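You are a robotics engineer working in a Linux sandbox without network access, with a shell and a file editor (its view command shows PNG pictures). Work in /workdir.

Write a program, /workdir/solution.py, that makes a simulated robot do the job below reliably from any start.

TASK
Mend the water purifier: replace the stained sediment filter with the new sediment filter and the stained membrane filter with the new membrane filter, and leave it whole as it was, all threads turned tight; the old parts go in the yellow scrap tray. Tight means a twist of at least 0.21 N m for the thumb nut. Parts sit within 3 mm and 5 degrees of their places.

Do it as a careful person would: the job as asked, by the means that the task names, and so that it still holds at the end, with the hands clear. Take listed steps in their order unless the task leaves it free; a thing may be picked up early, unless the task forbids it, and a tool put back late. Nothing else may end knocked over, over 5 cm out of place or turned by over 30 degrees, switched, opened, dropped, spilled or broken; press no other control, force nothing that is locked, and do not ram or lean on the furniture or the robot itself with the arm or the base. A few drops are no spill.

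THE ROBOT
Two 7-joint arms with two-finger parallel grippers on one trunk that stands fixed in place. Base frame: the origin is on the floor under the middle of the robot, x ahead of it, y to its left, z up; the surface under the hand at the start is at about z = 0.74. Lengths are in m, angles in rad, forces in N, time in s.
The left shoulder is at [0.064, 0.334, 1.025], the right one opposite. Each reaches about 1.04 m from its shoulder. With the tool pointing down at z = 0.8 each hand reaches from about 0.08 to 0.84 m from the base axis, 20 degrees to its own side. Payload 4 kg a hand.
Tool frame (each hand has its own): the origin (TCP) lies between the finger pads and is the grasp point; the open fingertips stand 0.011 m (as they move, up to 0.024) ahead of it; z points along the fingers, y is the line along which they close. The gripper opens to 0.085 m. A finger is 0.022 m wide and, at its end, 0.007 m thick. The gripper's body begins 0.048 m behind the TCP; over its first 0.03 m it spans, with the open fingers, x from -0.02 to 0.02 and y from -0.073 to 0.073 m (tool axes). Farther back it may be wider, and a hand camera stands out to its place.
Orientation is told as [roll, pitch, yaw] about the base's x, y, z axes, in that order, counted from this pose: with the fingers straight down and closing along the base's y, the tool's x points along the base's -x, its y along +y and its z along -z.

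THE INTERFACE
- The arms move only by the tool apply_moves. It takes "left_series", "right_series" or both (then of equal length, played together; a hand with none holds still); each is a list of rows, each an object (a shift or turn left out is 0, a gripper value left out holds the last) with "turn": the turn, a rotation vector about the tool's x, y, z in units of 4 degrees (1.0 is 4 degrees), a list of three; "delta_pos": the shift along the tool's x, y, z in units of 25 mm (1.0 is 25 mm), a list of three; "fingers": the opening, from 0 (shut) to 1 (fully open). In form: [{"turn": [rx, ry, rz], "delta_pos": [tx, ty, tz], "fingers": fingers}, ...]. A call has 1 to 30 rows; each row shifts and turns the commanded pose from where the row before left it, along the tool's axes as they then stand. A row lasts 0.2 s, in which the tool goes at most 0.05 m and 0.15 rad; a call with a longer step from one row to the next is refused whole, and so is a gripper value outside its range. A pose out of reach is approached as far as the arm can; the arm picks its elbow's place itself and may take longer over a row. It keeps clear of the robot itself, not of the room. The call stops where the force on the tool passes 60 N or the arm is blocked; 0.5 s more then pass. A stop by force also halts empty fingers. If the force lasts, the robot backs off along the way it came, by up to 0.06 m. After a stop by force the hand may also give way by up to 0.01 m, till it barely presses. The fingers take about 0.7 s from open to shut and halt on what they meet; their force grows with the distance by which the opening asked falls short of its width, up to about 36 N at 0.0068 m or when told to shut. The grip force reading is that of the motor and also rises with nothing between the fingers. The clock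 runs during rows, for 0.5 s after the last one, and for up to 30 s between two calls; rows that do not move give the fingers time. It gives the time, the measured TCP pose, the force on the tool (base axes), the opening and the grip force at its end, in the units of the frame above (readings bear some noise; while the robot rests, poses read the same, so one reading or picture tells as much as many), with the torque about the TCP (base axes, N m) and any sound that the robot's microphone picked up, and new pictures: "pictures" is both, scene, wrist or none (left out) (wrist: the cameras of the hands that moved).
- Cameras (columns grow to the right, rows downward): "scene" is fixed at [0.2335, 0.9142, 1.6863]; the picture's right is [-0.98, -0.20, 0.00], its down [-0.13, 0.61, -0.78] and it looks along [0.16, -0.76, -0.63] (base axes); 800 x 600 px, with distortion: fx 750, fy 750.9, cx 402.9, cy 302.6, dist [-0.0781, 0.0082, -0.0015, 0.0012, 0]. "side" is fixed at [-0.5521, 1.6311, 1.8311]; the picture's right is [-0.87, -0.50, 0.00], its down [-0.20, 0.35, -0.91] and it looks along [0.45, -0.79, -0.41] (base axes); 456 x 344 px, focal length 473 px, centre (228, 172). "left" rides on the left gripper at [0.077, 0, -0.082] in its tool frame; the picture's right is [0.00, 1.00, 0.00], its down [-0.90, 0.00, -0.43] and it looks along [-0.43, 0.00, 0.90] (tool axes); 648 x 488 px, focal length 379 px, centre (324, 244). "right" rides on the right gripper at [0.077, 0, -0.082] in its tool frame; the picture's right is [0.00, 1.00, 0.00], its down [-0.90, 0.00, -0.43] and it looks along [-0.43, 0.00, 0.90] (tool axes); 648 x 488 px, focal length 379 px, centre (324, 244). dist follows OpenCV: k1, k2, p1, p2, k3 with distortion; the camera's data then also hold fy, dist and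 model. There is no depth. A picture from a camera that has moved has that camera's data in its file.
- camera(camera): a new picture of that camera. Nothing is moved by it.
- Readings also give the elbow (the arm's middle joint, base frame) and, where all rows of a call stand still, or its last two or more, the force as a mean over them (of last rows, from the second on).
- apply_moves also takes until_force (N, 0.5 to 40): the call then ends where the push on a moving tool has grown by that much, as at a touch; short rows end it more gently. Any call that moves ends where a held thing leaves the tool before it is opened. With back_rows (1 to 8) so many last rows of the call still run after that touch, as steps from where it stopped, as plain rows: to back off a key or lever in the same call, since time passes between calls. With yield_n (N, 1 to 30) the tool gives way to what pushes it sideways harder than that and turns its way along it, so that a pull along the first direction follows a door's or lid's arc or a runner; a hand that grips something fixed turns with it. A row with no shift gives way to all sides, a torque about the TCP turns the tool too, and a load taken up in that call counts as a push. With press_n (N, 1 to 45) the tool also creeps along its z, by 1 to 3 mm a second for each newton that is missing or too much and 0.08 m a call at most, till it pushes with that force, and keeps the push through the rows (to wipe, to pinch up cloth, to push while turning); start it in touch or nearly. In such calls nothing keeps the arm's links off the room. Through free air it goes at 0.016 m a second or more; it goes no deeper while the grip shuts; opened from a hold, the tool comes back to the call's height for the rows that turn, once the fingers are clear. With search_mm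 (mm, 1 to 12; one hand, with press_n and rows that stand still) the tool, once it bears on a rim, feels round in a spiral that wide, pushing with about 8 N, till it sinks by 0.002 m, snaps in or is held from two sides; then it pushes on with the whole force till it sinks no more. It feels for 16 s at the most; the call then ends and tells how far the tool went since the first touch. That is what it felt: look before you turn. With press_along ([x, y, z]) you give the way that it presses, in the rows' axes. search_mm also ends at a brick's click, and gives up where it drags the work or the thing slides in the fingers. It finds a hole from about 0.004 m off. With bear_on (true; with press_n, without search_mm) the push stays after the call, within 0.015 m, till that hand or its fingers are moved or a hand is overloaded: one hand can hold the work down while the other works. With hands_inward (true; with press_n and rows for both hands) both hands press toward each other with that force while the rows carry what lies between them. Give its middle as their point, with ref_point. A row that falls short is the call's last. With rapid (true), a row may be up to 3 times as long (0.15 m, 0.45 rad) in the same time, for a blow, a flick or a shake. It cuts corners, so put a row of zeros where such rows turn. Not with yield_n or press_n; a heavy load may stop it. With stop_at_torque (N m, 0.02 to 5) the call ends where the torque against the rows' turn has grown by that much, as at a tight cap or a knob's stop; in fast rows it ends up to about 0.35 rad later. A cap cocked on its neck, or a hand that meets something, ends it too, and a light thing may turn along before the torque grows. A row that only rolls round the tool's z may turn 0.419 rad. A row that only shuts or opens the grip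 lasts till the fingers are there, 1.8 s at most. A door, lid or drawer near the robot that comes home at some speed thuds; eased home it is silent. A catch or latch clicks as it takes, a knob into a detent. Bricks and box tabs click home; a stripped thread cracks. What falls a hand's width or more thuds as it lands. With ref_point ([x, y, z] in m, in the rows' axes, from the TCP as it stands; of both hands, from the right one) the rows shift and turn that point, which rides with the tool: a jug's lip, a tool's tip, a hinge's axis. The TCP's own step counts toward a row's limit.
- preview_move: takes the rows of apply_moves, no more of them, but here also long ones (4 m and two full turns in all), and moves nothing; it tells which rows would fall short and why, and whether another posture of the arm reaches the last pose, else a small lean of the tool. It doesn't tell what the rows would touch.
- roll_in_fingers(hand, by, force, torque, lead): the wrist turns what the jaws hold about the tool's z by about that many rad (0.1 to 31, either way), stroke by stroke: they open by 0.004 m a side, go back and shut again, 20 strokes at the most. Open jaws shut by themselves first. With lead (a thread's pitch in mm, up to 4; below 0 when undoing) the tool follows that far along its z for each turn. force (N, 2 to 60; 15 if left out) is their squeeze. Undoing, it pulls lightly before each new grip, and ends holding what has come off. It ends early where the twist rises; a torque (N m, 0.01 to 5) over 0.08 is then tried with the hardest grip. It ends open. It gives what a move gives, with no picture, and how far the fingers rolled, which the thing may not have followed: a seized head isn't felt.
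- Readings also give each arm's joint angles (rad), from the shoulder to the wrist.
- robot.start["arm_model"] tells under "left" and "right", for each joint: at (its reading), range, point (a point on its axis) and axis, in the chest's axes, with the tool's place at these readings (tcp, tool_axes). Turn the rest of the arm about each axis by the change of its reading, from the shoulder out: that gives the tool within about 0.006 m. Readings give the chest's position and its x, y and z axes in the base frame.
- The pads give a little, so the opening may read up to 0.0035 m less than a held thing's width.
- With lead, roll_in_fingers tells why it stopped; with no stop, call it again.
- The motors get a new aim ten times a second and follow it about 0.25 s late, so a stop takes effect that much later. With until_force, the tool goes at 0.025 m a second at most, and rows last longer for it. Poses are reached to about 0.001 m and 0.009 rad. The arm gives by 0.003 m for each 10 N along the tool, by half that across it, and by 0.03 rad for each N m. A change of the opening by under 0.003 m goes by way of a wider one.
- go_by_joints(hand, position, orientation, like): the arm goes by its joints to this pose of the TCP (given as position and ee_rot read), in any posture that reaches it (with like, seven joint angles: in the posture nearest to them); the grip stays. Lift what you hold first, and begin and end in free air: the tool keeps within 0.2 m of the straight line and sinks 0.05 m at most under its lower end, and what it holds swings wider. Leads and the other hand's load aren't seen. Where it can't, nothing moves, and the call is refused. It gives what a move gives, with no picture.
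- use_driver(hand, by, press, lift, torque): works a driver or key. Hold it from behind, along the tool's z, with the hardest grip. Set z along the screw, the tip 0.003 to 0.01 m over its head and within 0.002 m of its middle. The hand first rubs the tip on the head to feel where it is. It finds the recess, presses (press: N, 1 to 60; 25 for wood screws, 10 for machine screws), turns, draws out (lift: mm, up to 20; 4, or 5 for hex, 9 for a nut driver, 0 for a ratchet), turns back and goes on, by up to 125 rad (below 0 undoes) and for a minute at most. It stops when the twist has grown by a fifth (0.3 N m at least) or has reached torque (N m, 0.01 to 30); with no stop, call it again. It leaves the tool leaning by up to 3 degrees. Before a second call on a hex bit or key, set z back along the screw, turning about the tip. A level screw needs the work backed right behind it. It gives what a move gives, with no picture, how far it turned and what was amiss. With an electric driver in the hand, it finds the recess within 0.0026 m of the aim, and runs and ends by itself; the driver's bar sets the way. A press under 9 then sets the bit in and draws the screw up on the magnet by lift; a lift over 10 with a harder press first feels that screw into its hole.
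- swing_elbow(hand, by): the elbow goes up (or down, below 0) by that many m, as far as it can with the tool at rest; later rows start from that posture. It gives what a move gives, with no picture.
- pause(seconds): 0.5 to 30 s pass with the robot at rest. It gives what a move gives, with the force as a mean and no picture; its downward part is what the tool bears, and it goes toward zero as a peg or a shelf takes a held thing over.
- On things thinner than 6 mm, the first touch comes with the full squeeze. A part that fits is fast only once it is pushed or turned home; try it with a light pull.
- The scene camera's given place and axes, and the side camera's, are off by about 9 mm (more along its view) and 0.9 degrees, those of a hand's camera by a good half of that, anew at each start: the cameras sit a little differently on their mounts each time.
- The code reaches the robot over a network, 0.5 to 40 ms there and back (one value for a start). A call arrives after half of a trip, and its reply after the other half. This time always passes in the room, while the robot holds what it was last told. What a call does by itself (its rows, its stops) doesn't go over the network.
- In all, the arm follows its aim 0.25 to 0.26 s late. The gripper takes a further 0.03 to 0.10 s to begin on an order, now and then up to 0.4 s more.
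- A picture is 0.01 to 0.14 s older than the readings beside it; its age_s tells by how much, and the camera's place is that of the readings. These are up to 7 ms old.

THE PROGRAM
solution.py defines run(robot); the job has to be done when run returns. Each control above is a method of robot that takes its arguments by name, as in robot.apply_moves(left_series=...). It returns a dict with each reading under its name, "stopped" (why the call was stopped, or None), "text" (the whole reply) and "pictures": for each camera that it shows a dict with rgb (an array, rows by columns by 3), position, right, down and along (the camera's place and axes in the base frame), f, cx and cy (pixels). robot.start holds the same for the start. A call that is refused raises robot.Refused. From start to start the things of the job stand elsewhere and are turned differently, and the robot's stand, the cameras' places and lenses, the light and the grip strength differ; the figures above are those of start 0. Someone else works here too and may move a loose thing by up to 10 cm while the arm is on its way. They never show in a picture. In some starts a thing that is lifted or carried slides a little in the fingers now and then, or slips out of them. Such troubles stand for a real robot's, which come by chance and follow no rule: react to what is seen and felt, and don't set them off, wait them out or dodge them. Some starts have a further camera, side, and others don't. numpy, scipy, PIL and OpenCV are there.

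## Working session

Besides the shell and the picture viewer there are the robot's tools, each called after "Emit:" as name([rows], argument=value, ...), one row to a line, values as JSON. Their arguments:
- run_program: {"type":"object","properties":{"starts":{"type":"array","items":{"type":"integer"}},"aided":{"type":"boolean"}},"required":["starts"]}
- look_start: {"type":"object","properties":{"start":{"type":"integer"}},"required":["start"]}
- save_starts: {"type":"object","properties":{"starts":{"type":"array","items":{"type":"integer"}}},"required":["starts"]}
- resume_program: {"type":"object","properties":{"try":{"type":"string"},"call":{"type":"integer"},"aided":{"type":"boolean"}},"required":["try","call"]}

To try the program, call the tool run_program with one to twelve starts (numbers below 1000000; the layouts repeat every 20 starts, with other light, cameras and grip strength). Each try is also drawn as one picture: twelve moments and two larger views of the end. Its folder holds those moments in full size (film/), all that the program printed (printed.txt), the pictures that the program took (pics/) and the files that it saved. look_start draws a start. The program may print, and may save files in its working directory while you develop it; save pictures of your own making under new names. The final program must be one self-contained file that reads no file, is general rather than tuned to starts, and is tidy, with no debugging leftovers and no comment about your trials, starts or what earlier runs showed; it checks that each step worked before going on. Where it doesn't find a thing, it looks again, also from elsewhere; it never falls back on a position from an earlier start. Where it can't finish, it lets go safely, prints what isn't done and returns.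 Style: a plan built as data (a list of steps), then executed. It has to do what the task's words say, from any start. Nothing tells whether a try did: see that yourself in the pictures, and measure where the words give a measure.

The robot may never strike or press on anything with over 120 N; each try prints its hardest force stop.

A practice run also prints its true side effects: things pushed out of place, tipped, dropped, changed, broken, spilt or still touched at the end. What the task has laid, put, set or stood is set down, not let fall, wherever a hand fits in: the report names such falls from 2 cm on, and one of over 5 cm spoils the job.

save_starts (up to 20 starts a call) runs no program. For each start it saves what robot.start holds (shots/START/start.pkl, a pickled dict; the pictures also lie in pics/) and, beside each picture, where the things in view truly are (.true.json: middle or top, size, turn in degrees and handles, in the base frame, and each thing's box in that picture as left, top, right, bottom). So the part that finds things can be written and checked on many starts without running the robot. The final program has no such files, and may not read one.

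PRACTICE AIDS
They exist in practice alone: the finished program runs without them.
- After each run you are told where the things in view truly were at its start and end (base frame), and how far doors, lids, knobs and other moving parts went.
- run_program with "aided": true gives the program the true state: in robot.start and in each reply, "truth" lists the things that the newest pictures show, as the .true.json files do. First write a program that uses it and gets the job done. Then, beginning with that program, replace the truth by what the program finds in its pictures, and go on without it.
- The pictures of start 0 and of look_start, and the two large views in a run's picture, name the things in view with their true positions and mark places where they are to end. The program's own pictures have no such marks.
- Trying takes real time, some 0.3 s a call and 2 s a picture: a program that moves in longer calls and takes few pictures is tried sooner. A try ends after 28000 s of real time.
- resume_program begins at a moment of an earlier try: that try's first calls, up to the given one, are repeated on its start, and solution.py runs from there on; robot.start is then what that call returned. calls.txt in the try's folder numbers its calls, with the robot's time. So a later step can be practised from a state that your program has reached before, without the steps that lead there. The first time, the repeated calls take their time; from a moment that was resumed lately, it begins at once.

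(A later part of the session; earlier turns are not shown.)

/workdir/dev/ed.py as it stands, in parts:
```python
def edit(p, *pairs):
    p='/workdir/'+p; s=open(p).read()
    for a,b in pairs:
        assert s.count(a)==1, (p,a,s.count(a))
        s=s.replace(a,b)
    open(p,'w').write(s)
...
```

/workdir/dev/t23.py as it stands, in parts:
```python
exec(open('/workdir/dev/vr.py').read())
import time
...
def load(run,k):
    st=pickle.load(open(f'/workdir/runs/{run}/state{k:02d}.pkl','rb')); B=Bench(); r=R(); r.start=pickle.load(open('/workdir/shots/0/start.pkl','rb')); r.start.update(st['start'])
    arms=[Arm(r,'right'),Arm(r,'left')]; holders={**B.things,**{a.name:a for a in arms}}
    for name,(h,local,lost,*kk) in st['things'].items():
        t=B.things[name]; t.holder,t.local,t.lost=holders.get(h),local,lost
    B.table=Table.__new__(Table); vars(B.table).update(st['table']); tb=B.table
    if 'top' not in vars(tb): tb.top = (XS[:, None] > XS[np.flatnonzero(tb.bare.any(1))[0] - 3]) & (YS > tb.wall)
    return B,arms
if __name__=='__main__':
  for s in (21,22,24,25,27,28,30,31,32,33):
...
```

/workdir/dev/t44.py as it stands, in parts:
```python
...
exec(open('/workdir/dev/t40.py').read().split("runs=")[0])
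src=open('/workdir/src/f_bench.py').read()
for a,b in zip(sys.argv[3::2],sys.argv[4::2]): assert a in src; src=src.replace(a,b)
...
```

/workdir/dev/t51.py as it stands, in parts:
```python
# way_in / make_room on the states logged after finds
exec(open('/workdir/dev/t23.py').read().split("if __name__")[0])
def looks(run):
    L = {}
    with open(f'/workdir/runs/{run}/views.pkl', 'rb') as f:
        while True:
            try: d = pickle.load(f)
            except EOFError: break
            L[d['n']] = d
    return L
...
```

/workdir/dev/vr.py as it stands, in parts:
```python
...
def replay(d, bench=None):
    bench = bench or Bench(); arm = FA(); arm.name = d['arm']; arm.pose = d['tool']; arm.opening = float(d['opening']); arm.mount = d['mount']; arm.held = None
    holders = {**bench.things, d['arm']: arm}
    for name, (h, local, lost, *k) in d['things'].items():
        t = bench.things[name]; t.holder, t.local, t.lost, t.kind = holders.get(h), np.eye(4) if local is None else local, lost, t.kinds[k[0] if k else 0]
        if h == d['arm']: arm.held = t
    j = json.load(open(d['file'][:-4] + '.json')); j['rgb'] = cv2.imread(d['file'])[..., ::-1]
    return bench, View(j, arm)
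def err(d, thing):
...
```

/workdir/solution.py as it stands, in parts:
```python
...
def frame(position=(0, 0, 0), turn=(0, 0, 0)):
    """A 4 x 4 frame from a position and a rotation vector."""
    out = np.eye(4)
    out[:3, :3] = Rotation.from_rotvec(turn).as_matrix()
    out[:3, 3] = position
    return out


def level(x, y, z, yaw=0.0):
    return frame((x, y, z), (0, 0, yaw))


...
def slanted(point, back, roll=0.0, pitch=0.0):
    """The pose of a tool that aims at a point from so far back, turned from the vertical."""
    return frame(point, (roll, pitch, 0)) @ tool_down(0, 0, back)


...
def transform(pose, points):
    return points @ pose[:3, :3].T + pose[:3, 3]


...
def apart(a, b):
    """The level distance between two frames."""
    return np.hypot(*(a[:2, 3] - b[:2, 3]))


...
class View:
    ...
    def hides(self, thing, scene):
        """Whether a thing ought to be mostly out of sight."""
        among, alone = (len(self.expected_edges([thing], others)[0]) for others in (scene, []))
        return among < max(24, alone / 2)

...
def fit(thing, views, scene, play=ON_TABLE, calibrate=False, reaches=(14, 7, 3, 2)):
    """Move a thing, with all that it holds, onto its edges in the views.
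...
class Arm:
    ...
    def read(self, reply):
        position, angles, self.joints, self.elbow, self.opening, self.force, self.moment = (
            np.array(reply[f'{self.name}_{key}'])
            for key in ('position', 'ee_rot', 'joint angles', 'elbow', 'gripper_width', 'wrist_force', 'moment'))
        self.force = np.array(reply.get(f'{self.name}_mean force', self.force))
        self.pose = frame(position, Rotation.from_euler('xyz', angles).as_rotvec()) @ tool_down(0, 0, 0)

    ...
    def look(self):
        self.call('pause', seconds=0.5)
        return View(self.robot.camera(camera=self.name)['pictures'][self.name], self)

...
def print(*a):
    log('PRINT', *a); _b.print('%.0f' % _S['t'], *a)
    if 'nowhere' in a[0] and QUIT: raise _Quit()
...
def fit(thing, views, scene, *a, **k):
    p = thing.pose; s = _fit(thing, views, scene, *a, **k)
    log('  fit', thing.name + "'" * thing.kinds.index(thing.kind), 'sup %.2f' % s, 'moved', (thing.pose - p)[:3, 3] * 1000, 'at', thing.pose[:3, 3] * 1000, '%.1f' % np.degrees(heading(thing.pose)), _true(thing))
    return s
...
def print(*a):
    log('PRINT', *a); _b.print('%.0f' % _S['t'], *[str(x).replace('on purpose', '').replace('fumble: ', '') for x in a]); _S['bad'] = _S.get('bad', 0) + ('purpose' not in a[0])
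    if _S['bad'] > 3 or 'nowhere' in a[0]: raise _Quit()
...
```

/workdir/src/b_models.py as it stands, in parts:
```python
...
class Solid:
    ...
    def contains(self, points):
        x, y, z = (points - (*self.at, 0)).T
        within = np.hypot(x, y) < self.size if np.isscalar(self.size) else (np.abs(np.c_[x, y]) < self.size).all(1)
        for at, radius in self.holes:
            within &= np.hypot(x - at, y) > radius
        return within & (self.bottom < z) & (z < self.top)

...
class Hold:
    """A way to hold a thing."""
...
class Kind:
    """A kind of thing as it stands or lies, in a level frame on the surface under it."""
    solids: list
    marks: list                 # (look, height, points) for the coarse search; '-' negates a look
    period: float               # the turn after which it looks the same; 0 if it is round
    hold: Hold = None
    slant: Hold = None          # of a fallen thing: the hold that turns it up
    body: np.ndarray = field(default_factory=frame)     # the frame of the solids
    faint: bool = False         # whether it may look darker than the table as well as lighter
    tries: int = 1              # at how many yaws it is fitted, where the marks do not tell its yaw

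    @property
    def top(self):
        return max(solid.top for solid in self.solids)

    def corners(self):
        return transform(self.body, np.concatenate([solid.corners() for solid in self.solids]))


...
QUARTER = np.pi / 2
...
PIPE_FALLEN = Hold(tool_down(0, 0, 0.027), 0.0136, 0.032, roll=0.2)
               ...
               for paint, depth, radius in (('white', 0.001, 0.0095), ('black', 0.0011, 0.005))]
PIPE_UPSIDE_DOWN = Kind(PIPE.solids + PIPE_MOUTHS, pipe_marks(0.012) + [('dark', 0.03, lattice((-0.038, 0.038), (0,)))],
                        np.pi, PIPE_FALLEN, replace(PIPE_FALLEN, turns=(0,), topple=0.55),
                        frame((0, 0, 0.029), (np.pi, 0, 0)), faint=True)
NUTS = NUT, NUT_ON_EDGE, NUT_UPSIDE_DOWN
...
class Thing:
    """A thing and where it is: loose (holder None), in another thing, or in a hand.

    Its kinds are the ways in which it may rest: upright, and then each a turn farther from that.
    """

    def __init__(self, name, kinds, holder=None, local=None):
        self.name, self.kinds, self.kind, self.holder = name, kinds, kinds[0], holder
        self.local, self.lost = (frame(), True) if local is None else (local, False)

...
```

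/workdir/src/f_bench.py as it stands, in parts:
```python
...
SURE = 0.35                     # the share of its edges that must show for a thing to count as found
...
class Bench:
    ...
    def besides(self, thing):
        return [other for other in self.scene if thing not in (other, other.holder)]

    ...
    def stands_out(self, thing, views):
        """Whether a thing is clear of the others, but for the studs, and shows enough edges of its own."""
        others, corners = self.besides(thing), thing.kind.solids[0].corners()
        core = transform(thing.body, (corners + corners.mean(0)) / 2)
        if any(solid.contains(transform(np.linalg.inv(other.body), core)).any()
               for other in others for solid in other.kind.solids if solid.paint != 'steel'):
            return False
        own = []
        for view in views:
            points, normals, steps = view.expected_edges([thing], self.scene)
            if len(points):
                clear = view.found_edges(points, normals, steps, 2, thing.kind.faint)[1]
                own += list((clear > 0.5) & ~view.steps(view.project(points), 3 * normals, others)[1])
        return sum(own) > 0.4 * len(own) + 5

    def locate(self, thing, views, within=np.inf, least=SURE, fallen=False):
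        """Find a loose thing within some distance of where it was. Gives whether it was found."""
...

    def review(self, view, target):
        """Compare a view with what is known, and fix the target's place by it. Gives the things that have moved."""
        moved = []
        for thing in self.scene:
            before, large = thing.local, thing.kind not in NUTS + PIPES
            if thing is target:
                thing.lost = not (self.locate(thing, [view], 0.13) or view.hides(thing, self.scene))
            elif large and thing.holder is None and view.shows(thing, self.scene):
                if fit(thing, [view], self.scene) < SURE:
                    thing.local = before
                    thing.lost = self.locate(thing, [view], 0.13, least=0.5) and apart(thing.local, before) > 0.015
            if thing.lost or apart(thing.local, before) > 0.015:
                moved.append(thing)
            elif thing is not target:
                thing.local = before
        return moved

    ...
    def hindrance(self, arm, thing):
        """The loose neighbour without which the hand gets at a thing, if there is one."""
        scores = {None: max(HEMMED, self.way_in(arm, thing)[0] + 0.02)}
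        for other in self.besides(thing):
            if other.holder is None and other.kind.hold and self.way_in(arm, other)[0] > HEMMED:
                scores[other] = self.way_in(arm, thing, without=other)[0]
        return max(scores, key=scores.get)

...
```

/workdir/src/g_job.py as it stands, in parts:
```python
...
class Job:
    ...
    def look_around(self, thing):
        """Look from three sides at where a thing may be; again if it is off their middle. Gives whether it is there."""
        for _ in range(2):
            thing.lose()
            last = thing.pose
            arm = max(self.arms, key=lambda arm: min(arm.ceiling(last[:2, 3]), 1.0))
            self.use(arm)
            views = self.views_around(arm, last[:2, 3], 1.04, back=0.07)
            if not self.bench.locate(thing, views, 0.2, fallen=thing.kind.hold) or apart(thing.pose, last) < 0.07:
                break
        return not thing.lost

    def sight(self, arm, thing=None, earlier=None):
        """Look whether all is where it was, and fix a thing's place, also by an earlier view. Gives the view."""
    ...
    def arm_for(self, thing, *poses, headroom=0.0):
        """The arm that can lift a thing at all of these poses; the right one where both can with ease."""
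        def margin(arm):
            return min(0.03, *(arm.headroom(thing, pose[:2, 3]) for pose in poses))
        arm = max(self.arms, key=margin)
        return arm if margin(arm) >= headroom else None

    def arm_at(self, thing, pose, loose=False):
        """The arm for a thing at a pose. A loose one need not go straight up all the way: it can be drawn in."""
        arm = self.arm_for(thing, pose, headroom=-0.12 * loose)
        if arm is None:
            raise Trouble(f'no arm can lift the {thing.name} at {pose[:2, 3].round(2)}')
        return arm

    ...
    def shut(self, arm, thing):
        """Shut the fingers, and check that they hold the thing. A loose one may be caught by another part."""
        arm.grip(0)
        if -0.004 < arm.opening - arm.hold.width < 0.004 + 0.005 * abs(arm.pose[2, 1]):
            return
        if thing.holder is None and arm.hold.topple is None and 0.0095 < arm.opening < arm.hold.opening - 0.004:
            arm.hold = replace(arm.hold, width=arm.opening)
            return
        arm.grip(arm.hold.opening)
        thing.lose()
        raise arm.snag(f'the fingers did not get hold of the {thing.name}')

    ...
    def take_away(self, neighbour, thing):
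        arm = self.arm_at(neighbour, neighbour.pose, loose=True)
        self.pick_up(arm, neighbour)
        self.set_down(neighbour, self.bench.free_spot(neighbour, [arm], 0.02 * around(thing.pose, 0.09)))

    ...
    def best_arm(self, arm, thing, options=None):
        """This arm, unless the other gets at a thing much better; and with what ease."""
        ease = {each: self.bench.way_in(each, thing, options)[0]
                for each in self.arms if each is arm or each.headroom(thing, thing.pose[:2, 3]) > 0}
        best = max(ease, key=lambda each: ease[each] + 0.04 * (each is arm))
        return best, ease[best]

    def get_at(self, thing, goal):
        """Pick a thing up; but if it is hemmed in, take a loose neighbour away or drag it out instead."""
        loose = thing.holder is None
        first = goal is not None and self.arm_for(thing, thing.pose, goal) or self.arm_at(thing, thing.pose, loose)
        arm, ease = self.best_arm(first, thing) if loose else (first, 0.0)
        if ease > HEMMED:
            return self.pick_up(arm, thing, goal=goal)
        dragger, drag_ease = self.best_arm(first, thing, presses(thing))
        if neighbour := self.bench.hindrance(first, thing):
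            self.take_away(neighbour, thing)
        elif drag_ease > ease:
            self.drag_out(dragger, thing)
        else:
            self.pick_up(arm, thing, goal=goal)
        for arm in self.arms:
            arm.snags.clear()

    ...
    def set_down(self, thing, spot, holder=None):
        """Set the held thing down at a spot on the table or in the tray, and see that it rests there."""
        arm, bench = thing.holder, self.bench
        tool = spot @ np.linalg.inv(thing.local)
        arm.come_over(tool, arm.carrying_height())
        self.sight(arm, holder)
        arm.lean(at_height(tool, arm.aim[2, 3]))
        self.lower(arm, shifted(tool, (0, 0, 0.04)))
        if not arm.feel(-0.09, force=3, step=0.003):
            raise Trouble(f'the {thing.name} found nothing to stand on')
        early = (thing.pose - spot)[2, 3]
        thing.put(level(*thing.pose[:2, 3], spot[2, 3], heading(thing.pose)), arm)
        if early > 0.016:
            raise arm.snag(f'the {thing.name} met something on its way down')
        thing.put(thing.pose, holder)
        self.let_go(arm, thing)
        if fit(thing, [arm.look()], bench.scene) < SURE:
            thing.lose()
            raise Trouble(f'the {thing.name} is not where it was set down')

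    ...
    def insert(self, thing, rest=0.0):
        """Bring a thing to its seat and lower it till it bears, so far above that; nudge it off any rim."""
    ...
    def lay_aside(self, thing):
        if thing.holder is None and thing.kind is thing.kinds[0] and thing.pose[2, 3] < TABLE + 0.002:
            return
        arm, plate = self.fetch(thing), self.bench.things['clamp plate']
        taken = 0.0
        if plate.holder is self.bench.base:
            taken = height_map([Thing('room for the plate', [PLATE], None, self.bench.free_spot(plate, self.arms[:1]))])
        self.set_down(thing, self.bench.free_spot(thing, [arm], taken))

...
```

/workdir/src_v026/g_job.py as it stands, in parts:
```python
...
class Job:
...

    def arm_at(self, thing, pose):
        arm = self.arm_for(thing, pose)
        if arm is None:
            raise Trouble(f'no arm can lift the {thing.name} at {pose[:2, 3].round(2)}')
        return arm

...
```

```bash
cd /workdir && python3 - <<'E'
import sys; sys.path.insert(0,'/workdir/dev')
from ed import *
edit('src/b_models.py',
("""PIPE_UPSIDE_DOWN = Kind(""","""PIPE_BY_LEG = Hold(level(0.038, 0, 0, QUARTER) @ slanted((0, 0, 0.0275), 0.0185, pitch=0.96), 0.018, 0.034, (0,), 0.0)
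PIPE_UPSIDE_DOWN = Kind("""),
("""                        np.pi, PIPE_FALLEN, replace(PIPE_FALLEN, turns=(0,), topple=0.55),
                        frame((0, 0, 0.029), (np.pi, 0, 0)), faint=True)""","""                        np.pi, PIPE_FALLEN, PIPE_BY_LEG, frame((0, 0, 0.029), (np.pi, 0, 0)), faint=True)"""),
("""    @property
    def footing(self):""", """    @property
    def loose(self):
        \"\"\"Whether it is a part that lies about.\"\"\"
        return self.holder is None and self.kind.hold is not None

    @property
    def footing(self):"""),
("A thing and where it is: loose (holder None), in another", "A thing and where it is: by itself (holder None), in another"))
edit('src/f_bench.py',
("""        if any(solid.contains(transform(np.linalg.inv(other.body), core)).any()
               for other in others for solid""","""        firm = [other for other in others if not other.loose or thing.kinds in (NUTS, other.kinds)]
        if any(solid.contains(transform(np.linalg.inv(other.body), core)).any()
               for other in firm for solid"""),
("Whether a thing is clear of the others, but for the studs, and shows enough edges of its own.","Whether a thing is clear of all that it cannot have pushed aside, and shows enough edges of its own."),
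("if other.holder is None and other.kind.hold and self.way_in","if other.loose and self.way_in"),
("""    def review(self, view, target):""","""    def locate_neighbours(self, thing, views):
        \"\"\"Find again the parts around a fallen thing, which it may have knocked away.\"\"\"
        for other in self.besides(thing):
            if other.loose and not all(view.hides(other, self.besides(thing)) for view in views):
                if apart(other.pose, thing.pose) < 0.2 and not self.locate(other, views, 0.0, least=0.5):
                    self.locate(other, views, 0.12, least=0.45, fallen=True)

    def review(self, view, target):"""))
edit('src/g_job.py',
("""                break
        return not thing.lost
""","""                break
        if not thing.lost and thing.kinds is not NUTS:
            self.bench.locate_neighbours(thing, views)
        return not thing.lost
"""),
("        if fit(thing, [arm.look()], bench.scene) < SURE:","        if not arm.hold.topple and fit(thing, [arm.look()], bench.scene) < SURE:"),
("if thing.holder is None and arm.hold.topple is None and","if thing.loose and arm.hold.topple is None and"),
("""        loose = thing.holder is None
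        first = goal is not None and self.arm_for(thing, thing.pose, goal) or self.arm_at(thing, thing.pose, loose)
        arm, ease = self.best_arm(first, thing) if loose else (first, 0.0)
""","""        first = goal is not None and self.arm_for(thing, thing.pose, goal) or self.arm_at(thing, thing.pose)
        arm, ease = self.best_arm(first, thing) if thing.loose else (first, 0.0)
"""),
("def arm_at(self, thing, pose, loose=False):","def arm_at(self, thing, pose):"),
("headroom=-0.12 * loose)","headroom=-0.12 * thing.loose)"),
("neighbour.pose, loose=True)","neighbour.pose)"),
("if thing.holder is None and thing.kind is thing.kinds[0] and","if thing.loose and thing.kind is thing.kinds[0] and"))
E
cat > dev/mk.py <<'E'
# mk.py RUN LOOKCALL : state file for a resume from the things logged at that look
import sys,pickle
run,n=sys.argv[1],int(sys.argv[2]); L={}
with open(f'/workdir/runs/{run}/views.pkl','rb') as f:
    while True:
        try: d=pickle.load(f)
        except EOFError: break
        L[d['n']]=d
n=max(k for k in L if k<=n); st=pickle.load(open(f'/workdir/runs/{run}/state01.pkl','rb')); st.update(things=L[n]['things'],n=n,index=0)
for a,name in zip(st['arms'],('right','left')):
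    del a['aim']
    m=[d['mount'] for k,d in L.items() if d['arm']==name and k<=n]
    if len(m)>3: a.update(mount=m[-1],calibrated=True)
pickle.dump(st,open('/workdir/dev/resume.pkl','wb')); print(n,[(k,v[0],v[2],v[3]) for k,v in L[n]['things'].items() if v[2] or v[3] or v[0] in ('left','right')])
E
python3 dev/mk.py 046_start4 188; dev/build.sh dev /workdir/dev/resume.pkl; echo "PLAN = [(Job.put_in, 'second pipe'), (Job.withdraw,)]; MAXN = 400" >> solution.py; awk 'length>120' src/*.py
cat > dev/t53.py <<'E'
exec(open('/workdir/dev/t23.py').read().split("if __name__")[0])
run, name, n = sys.argv[1:]
B,arms=load(run,1); L = looks(run); ns=[k for k in L if k>int(n)][:3]; views = [replay(L[k], B)[1] for k in ns]; t=B.things[name]; t0=time.time()
print(ns,B.locate(t, views, .2, fallen=True), t.kinds.index(t.kind), err(L[ns[-1]],t)); B.locate_neighbours(t,views)
for o in B.scene:
    if o.loose: print(o.name,o.kinds.index(o.kind),err(L[ns[-1]],o))
print(time.time()-t0)
E
export OMP_NUM_THREADS=1; python3 dev/t53.py 046_start3 'stained membrane filter' 332 & python3 dev/t53.py 046_start10 'stained membrane filter' 326 > /tmp/o1; wait; cat /tmp/o1
```

```text
181 [('second pipe', 'right', False, 2)]
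1858 solution.py
[335, 338, 341] True 1 [ 1.5 -0.2 -0.4]
stained membrane filter 1 [ 1.5 -0.2 -0.4]
clamp plate 0 [ 1.2  0.7 -0. ]
first nut 0 [ 0.   0.  -0.3]
second nut 0 [ 0.1  0.6 -0.3]
first pipe 1 [0.5 1.  0.6]
second pipe 0 [ 0.5  0.  -0.4]
new sediment filter 0 [0.6 0.6 0. ]
new membrane filter 0 [0.5 0.8 0. ]
37.61654591560364
[329, 332, 335] True 1 [-1.   0.3 -0.4]
stained membrane filter 1 [-1.   0.3 -0.4]
clamp plate 0 [-0.2  0.8  0. ]
first nut 0 [ 0.8 50.3 -5.3]
second nut 0 [-0.9  0.6 -0.3]
first pipe 0 [-0.2  1.9 -0.5]
second pipe 0 [-0.5  1.6 -0.5]
new sediment filter 0 [-0.3 -0.1 -0. ]
new membrane filter 0 [-0.7  0.8 -0. ]
9.546288967132568
```

```bash
cd /workdir && python3 dev/mk.py 046_start4 191
```

```text
181 [('second pipe', 'right', False, 2)]
```

Emit:
resume_program(try="046_start4", call=190, aided=true)

```text
start 4: the program crashed; ended at 432 s after 2 calls; force stops 0; side effects: none; picture: runs/047_start4/film.png
truly, at the start (base frame, m): purifier base middle [0.52, -0.16, 0.829], turned -105.0 degrees; sediment filter middle [0.364, -0.157, 0.816], turned -22.0 degrees; carbon filter middle [0.53, -0.123, 0.846], turned -105.0 degrees; membrane filter middle [0.33, -0.006, 0.816], turned 20.0 degrees; polishing filter middle [0.49, -0.27, 0.846], turned -105.0 degrees; clamp plate middle [0.52, -0.16, 0.912], turned -105.0 degrees; link pipe middle [0.54, -0.086, 0.923], turned -105.0 degrees; link pipe middle [0.5, -0.233, 0.923], turned -105.0 degrees; thumb nut middle [0.562, -0.005, 0.914], turned -105.0 degrees; thumb nut middle [0.478, -0.314, 0.914], turned -105.0 degrees; stained sediment filter middle [0.55, -0.05, 0.846], turned -105.0 degrees; stained membrane filter middle [0.51, -0.196,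 0.846], turned -105.0 degrees; scrap top [0.484, -0.456, 0.744], turned -83.0 degrees; purifier leaflet middle [0.752, -0.117, 0.873], turned -85.0 degrees; black can cover middle [0.5, 0.205, 0.762], turned -90.0 degrees; blue lock grip middle [0.375, 0.19, 0.752], turned -90.0 degrees
truly, at the end (base frame, m): purifier base middle [0.52, -0.16, 0.829], turned -105.0 degrees; sediment filter middle [0.435, 0.037, 0.816], turned 8.0 degrees; carbon filter middle [0.53, -0.123, 0.846], turned -105.0 degrees; membrane filter middle [0.33, -0.006, 0.816], turned 20.0 degrees; polishing filter middle [0.49, -0.27, 0.846], turned -105.0 degrees; clamp plate middle [0.52, -0.16, 0.912], turned -105.0 degrees; link pipe middle [0.54, -0.086, 0.923], turned -105.0 degrees; link pipe middle [0.254, 0.084, 0.755], turned -75.0 degrees; thumb nut middle [0.562, -0.005, 0.914], turned -105.0 degrees; thumb nut middle [0.478, -0.314, 0.914], turned -105.0 degrees; stained sediment filter middle [0.55, -0.05, 0.846], turned -105.0 degrees; stained membrane filter middle [0.51, -0.196, 0.846], turned -105.0 degrees; scrap top [0.484, -0.456, 0.744], turned -83.0 degrees; yellow spark button middle [0.28, 0.195, 0.753], turned -90.0 degrees; blue lock grip middle [0.375, 0.19, 0.752], turned -90.0 degrees; orange gas can middle [0.36, 0.325, 0.805], turned -90.0 degrees
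Traceback (most recent call last):
  File "solution.py", line 1852, in run
    try: _run(robot)
         ~~~~^^^^^^^
  File "solution.py", line 1745, in run
    if not job.attempt(step, arguments):
           ~~~~~~~~~~~^^^^^^^^^^^^^^^^^
  File "solution.py", line 1827, in _attemptw
    return _attempt(self, step, arguments)
  File "solution.py", line 1710, in attempt
    step(self, *arguments)
    ~~~~^^^^^^^^^^^^^^^^^^
  File "solution.py", line 1652, in put_in
    arm = self.insert(thing)
  File "solution.py", line 1510, in insert
    arm = self.fetch(thing, bench.seat(thing))
  File "solution.py", line 1461, in fetch
    self.set_right(arm, thing)
    ~~~~~~~~~~~~~~^^^^^^^^^^^^
  File "solution.py", line 1444, in set_right
    self.put_away(thing)
    ~~~~~~~~~~~~~^^^^^^^
  File "solution.py", line 1499, in put_away
    self.set_down(thing, self.bench.free_spot(thing, [thing.holder]))
                         ~~~~~~~~~~~~~~~~~~~~^^^^^^^^^^^^^^^^^^^^^^^
  File "solution.py", line 1191, in free_spot
    holds[thing.holder.hold] = replace(thing.holder.hold, tool=np.linalg.inv(thing.local))
                               ~~~~~~~^^^^^^^^^^^^^^^^^^^^^^^^^^^^^^^^^^^^^^^^^^^^^^^^^^^^
TypeError: replace() should be called on dataclass instances
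```

```bash
cd /workdir; ls; ls dev; cat dev/mk.py; cat dev/build.sh; wc -l src/*.py
```

```text
dev
pics
runs
shots
solution.py
src
src_v014
src_v022
src_v026
src_v031
src_v032
src_v035
src_v036
src_v040
start0
base.py
bench0.pkl
bench1.pkl
bench10.pkl
bench11.pkl
bench12.pkl
bench13.pkl
bench14.pkl
bench15.pkl
bench16.pkl
bench17.pkl
bench18.pkl
bench19.pkl
bench2.pkl
bench3.pkl
bench4.pkl
bench5.pkl
bench6.pkl
bench7.pkl
bench8.pkl
bench9.pkl
build.sh
e1.py
e10.py
e12.py
e13.py
e2.py
e3.py
e4.py
e5.py
e6.py
e7.py
e8.py
e9.py
ed.py
elb.py
feat1.pkl
feat14.pkl
final_candidate.py
kin.py
l.sh
last.sh
lay.py
mk.py
mont.py
mount0.pkl
mount1.pkl
mount10.pkl
mount11.pkl
mount12.pkl
mount13.pkl
mount14.pkl
mount15.pkl
mount16.pkl
mount17.pkl
mount18.pkl
mount19.pkl
mount2.pkl
mount3.pkl
mount4.pkl
mount5.pkl
mount6.pkl
mount7.pkl
mount8.pkl
mount9.pkl
pipes.pkl
resume.pkl
show.py
solution_v040_final.py
t1.py
t10.py
t11.py
t12.py
t13.py
t14.py
t15.py
t16.py
t17.py
t18.py
t19.py
t2.py
t20.py
t21.py
t22.py
t23.py
t24.py
t25.py
t26.py
t27.py
t28.py
t29.py
t3.py
t30.py
t31.py
t32.py
t33.py
t34.py
t35.py
t36.py
t37.py
t38.py
t39.py
t4.py
t40.py
t41.py
t42.py
t43.py
t44.py
t45.py
t46.py
t47.py
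t5.py
t50.py
t51.py
t52.py
t53.py
t6.py
t7.py
t8.py
t9.py
vr.py
vt.py
wrap.py
x1.py
x10.py
x11.py
x11h.py
x12.py
x13.py
x14.py
x2.py
x3.py
x4.py
x5.py
x6.py
x7.py
x8.py
x9.py
# mk.py RUN LOOKCALL : state file for a resume from the things logged at that look
import sys,pickle
run,n=sys.argv[1],int(sys.argv[2]); L={}
with open(f'/workdir/runs/{run}/views.pkl','rb') as f:
    while True:
        try: d=pickle.load(f)
        except EOFError: break
        L[d['n']]=d
n=max(k for k in L if k<=n); st=pickle.load(open(f'/workdir/runs/{run}/state01.pkl','rb')); st.update(things=L[n]['things'],n=n,index=0)
for a,name in zip(st['arms'],('right','left')):
    del a['aim']
    m=[d['mount'] for k,d in L.items() if d['arm']==name and k<=n]
    if len(m)>3: a.update(mount=m[-1],calibrated=True)
pickle.dump(st,open('/workdir/dev/resume.pkl','wb')); print(n,[(k,v[0],v[2],v[3]) for k,v in L[n]['things'].items() if v[2] or v[3] or v[0] in ('left','right')])
#!/bin/bash
# build.sh [final] | build.sh dev [RESUME state file] [STOP index]
cd /workdir; cat src/*.py > solution.py
if [ "$1" != final ]; then cat dev/wrap.py >> solution.py; echo "RESUME, STOP = '$2', ${3:-0}" >> solution.py; fi
python3 -c "import ast;ast.parse(open('solution.py').read())" && wc -l solution.py
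  101 src/a_head.py
  289 src/b_models.py
  171 src/c_vision.py
  142 src/d_find.py
  262 src/e_arm.py
  250 src/f_bench.py
  534 src/g_job.py
 1749 total
```

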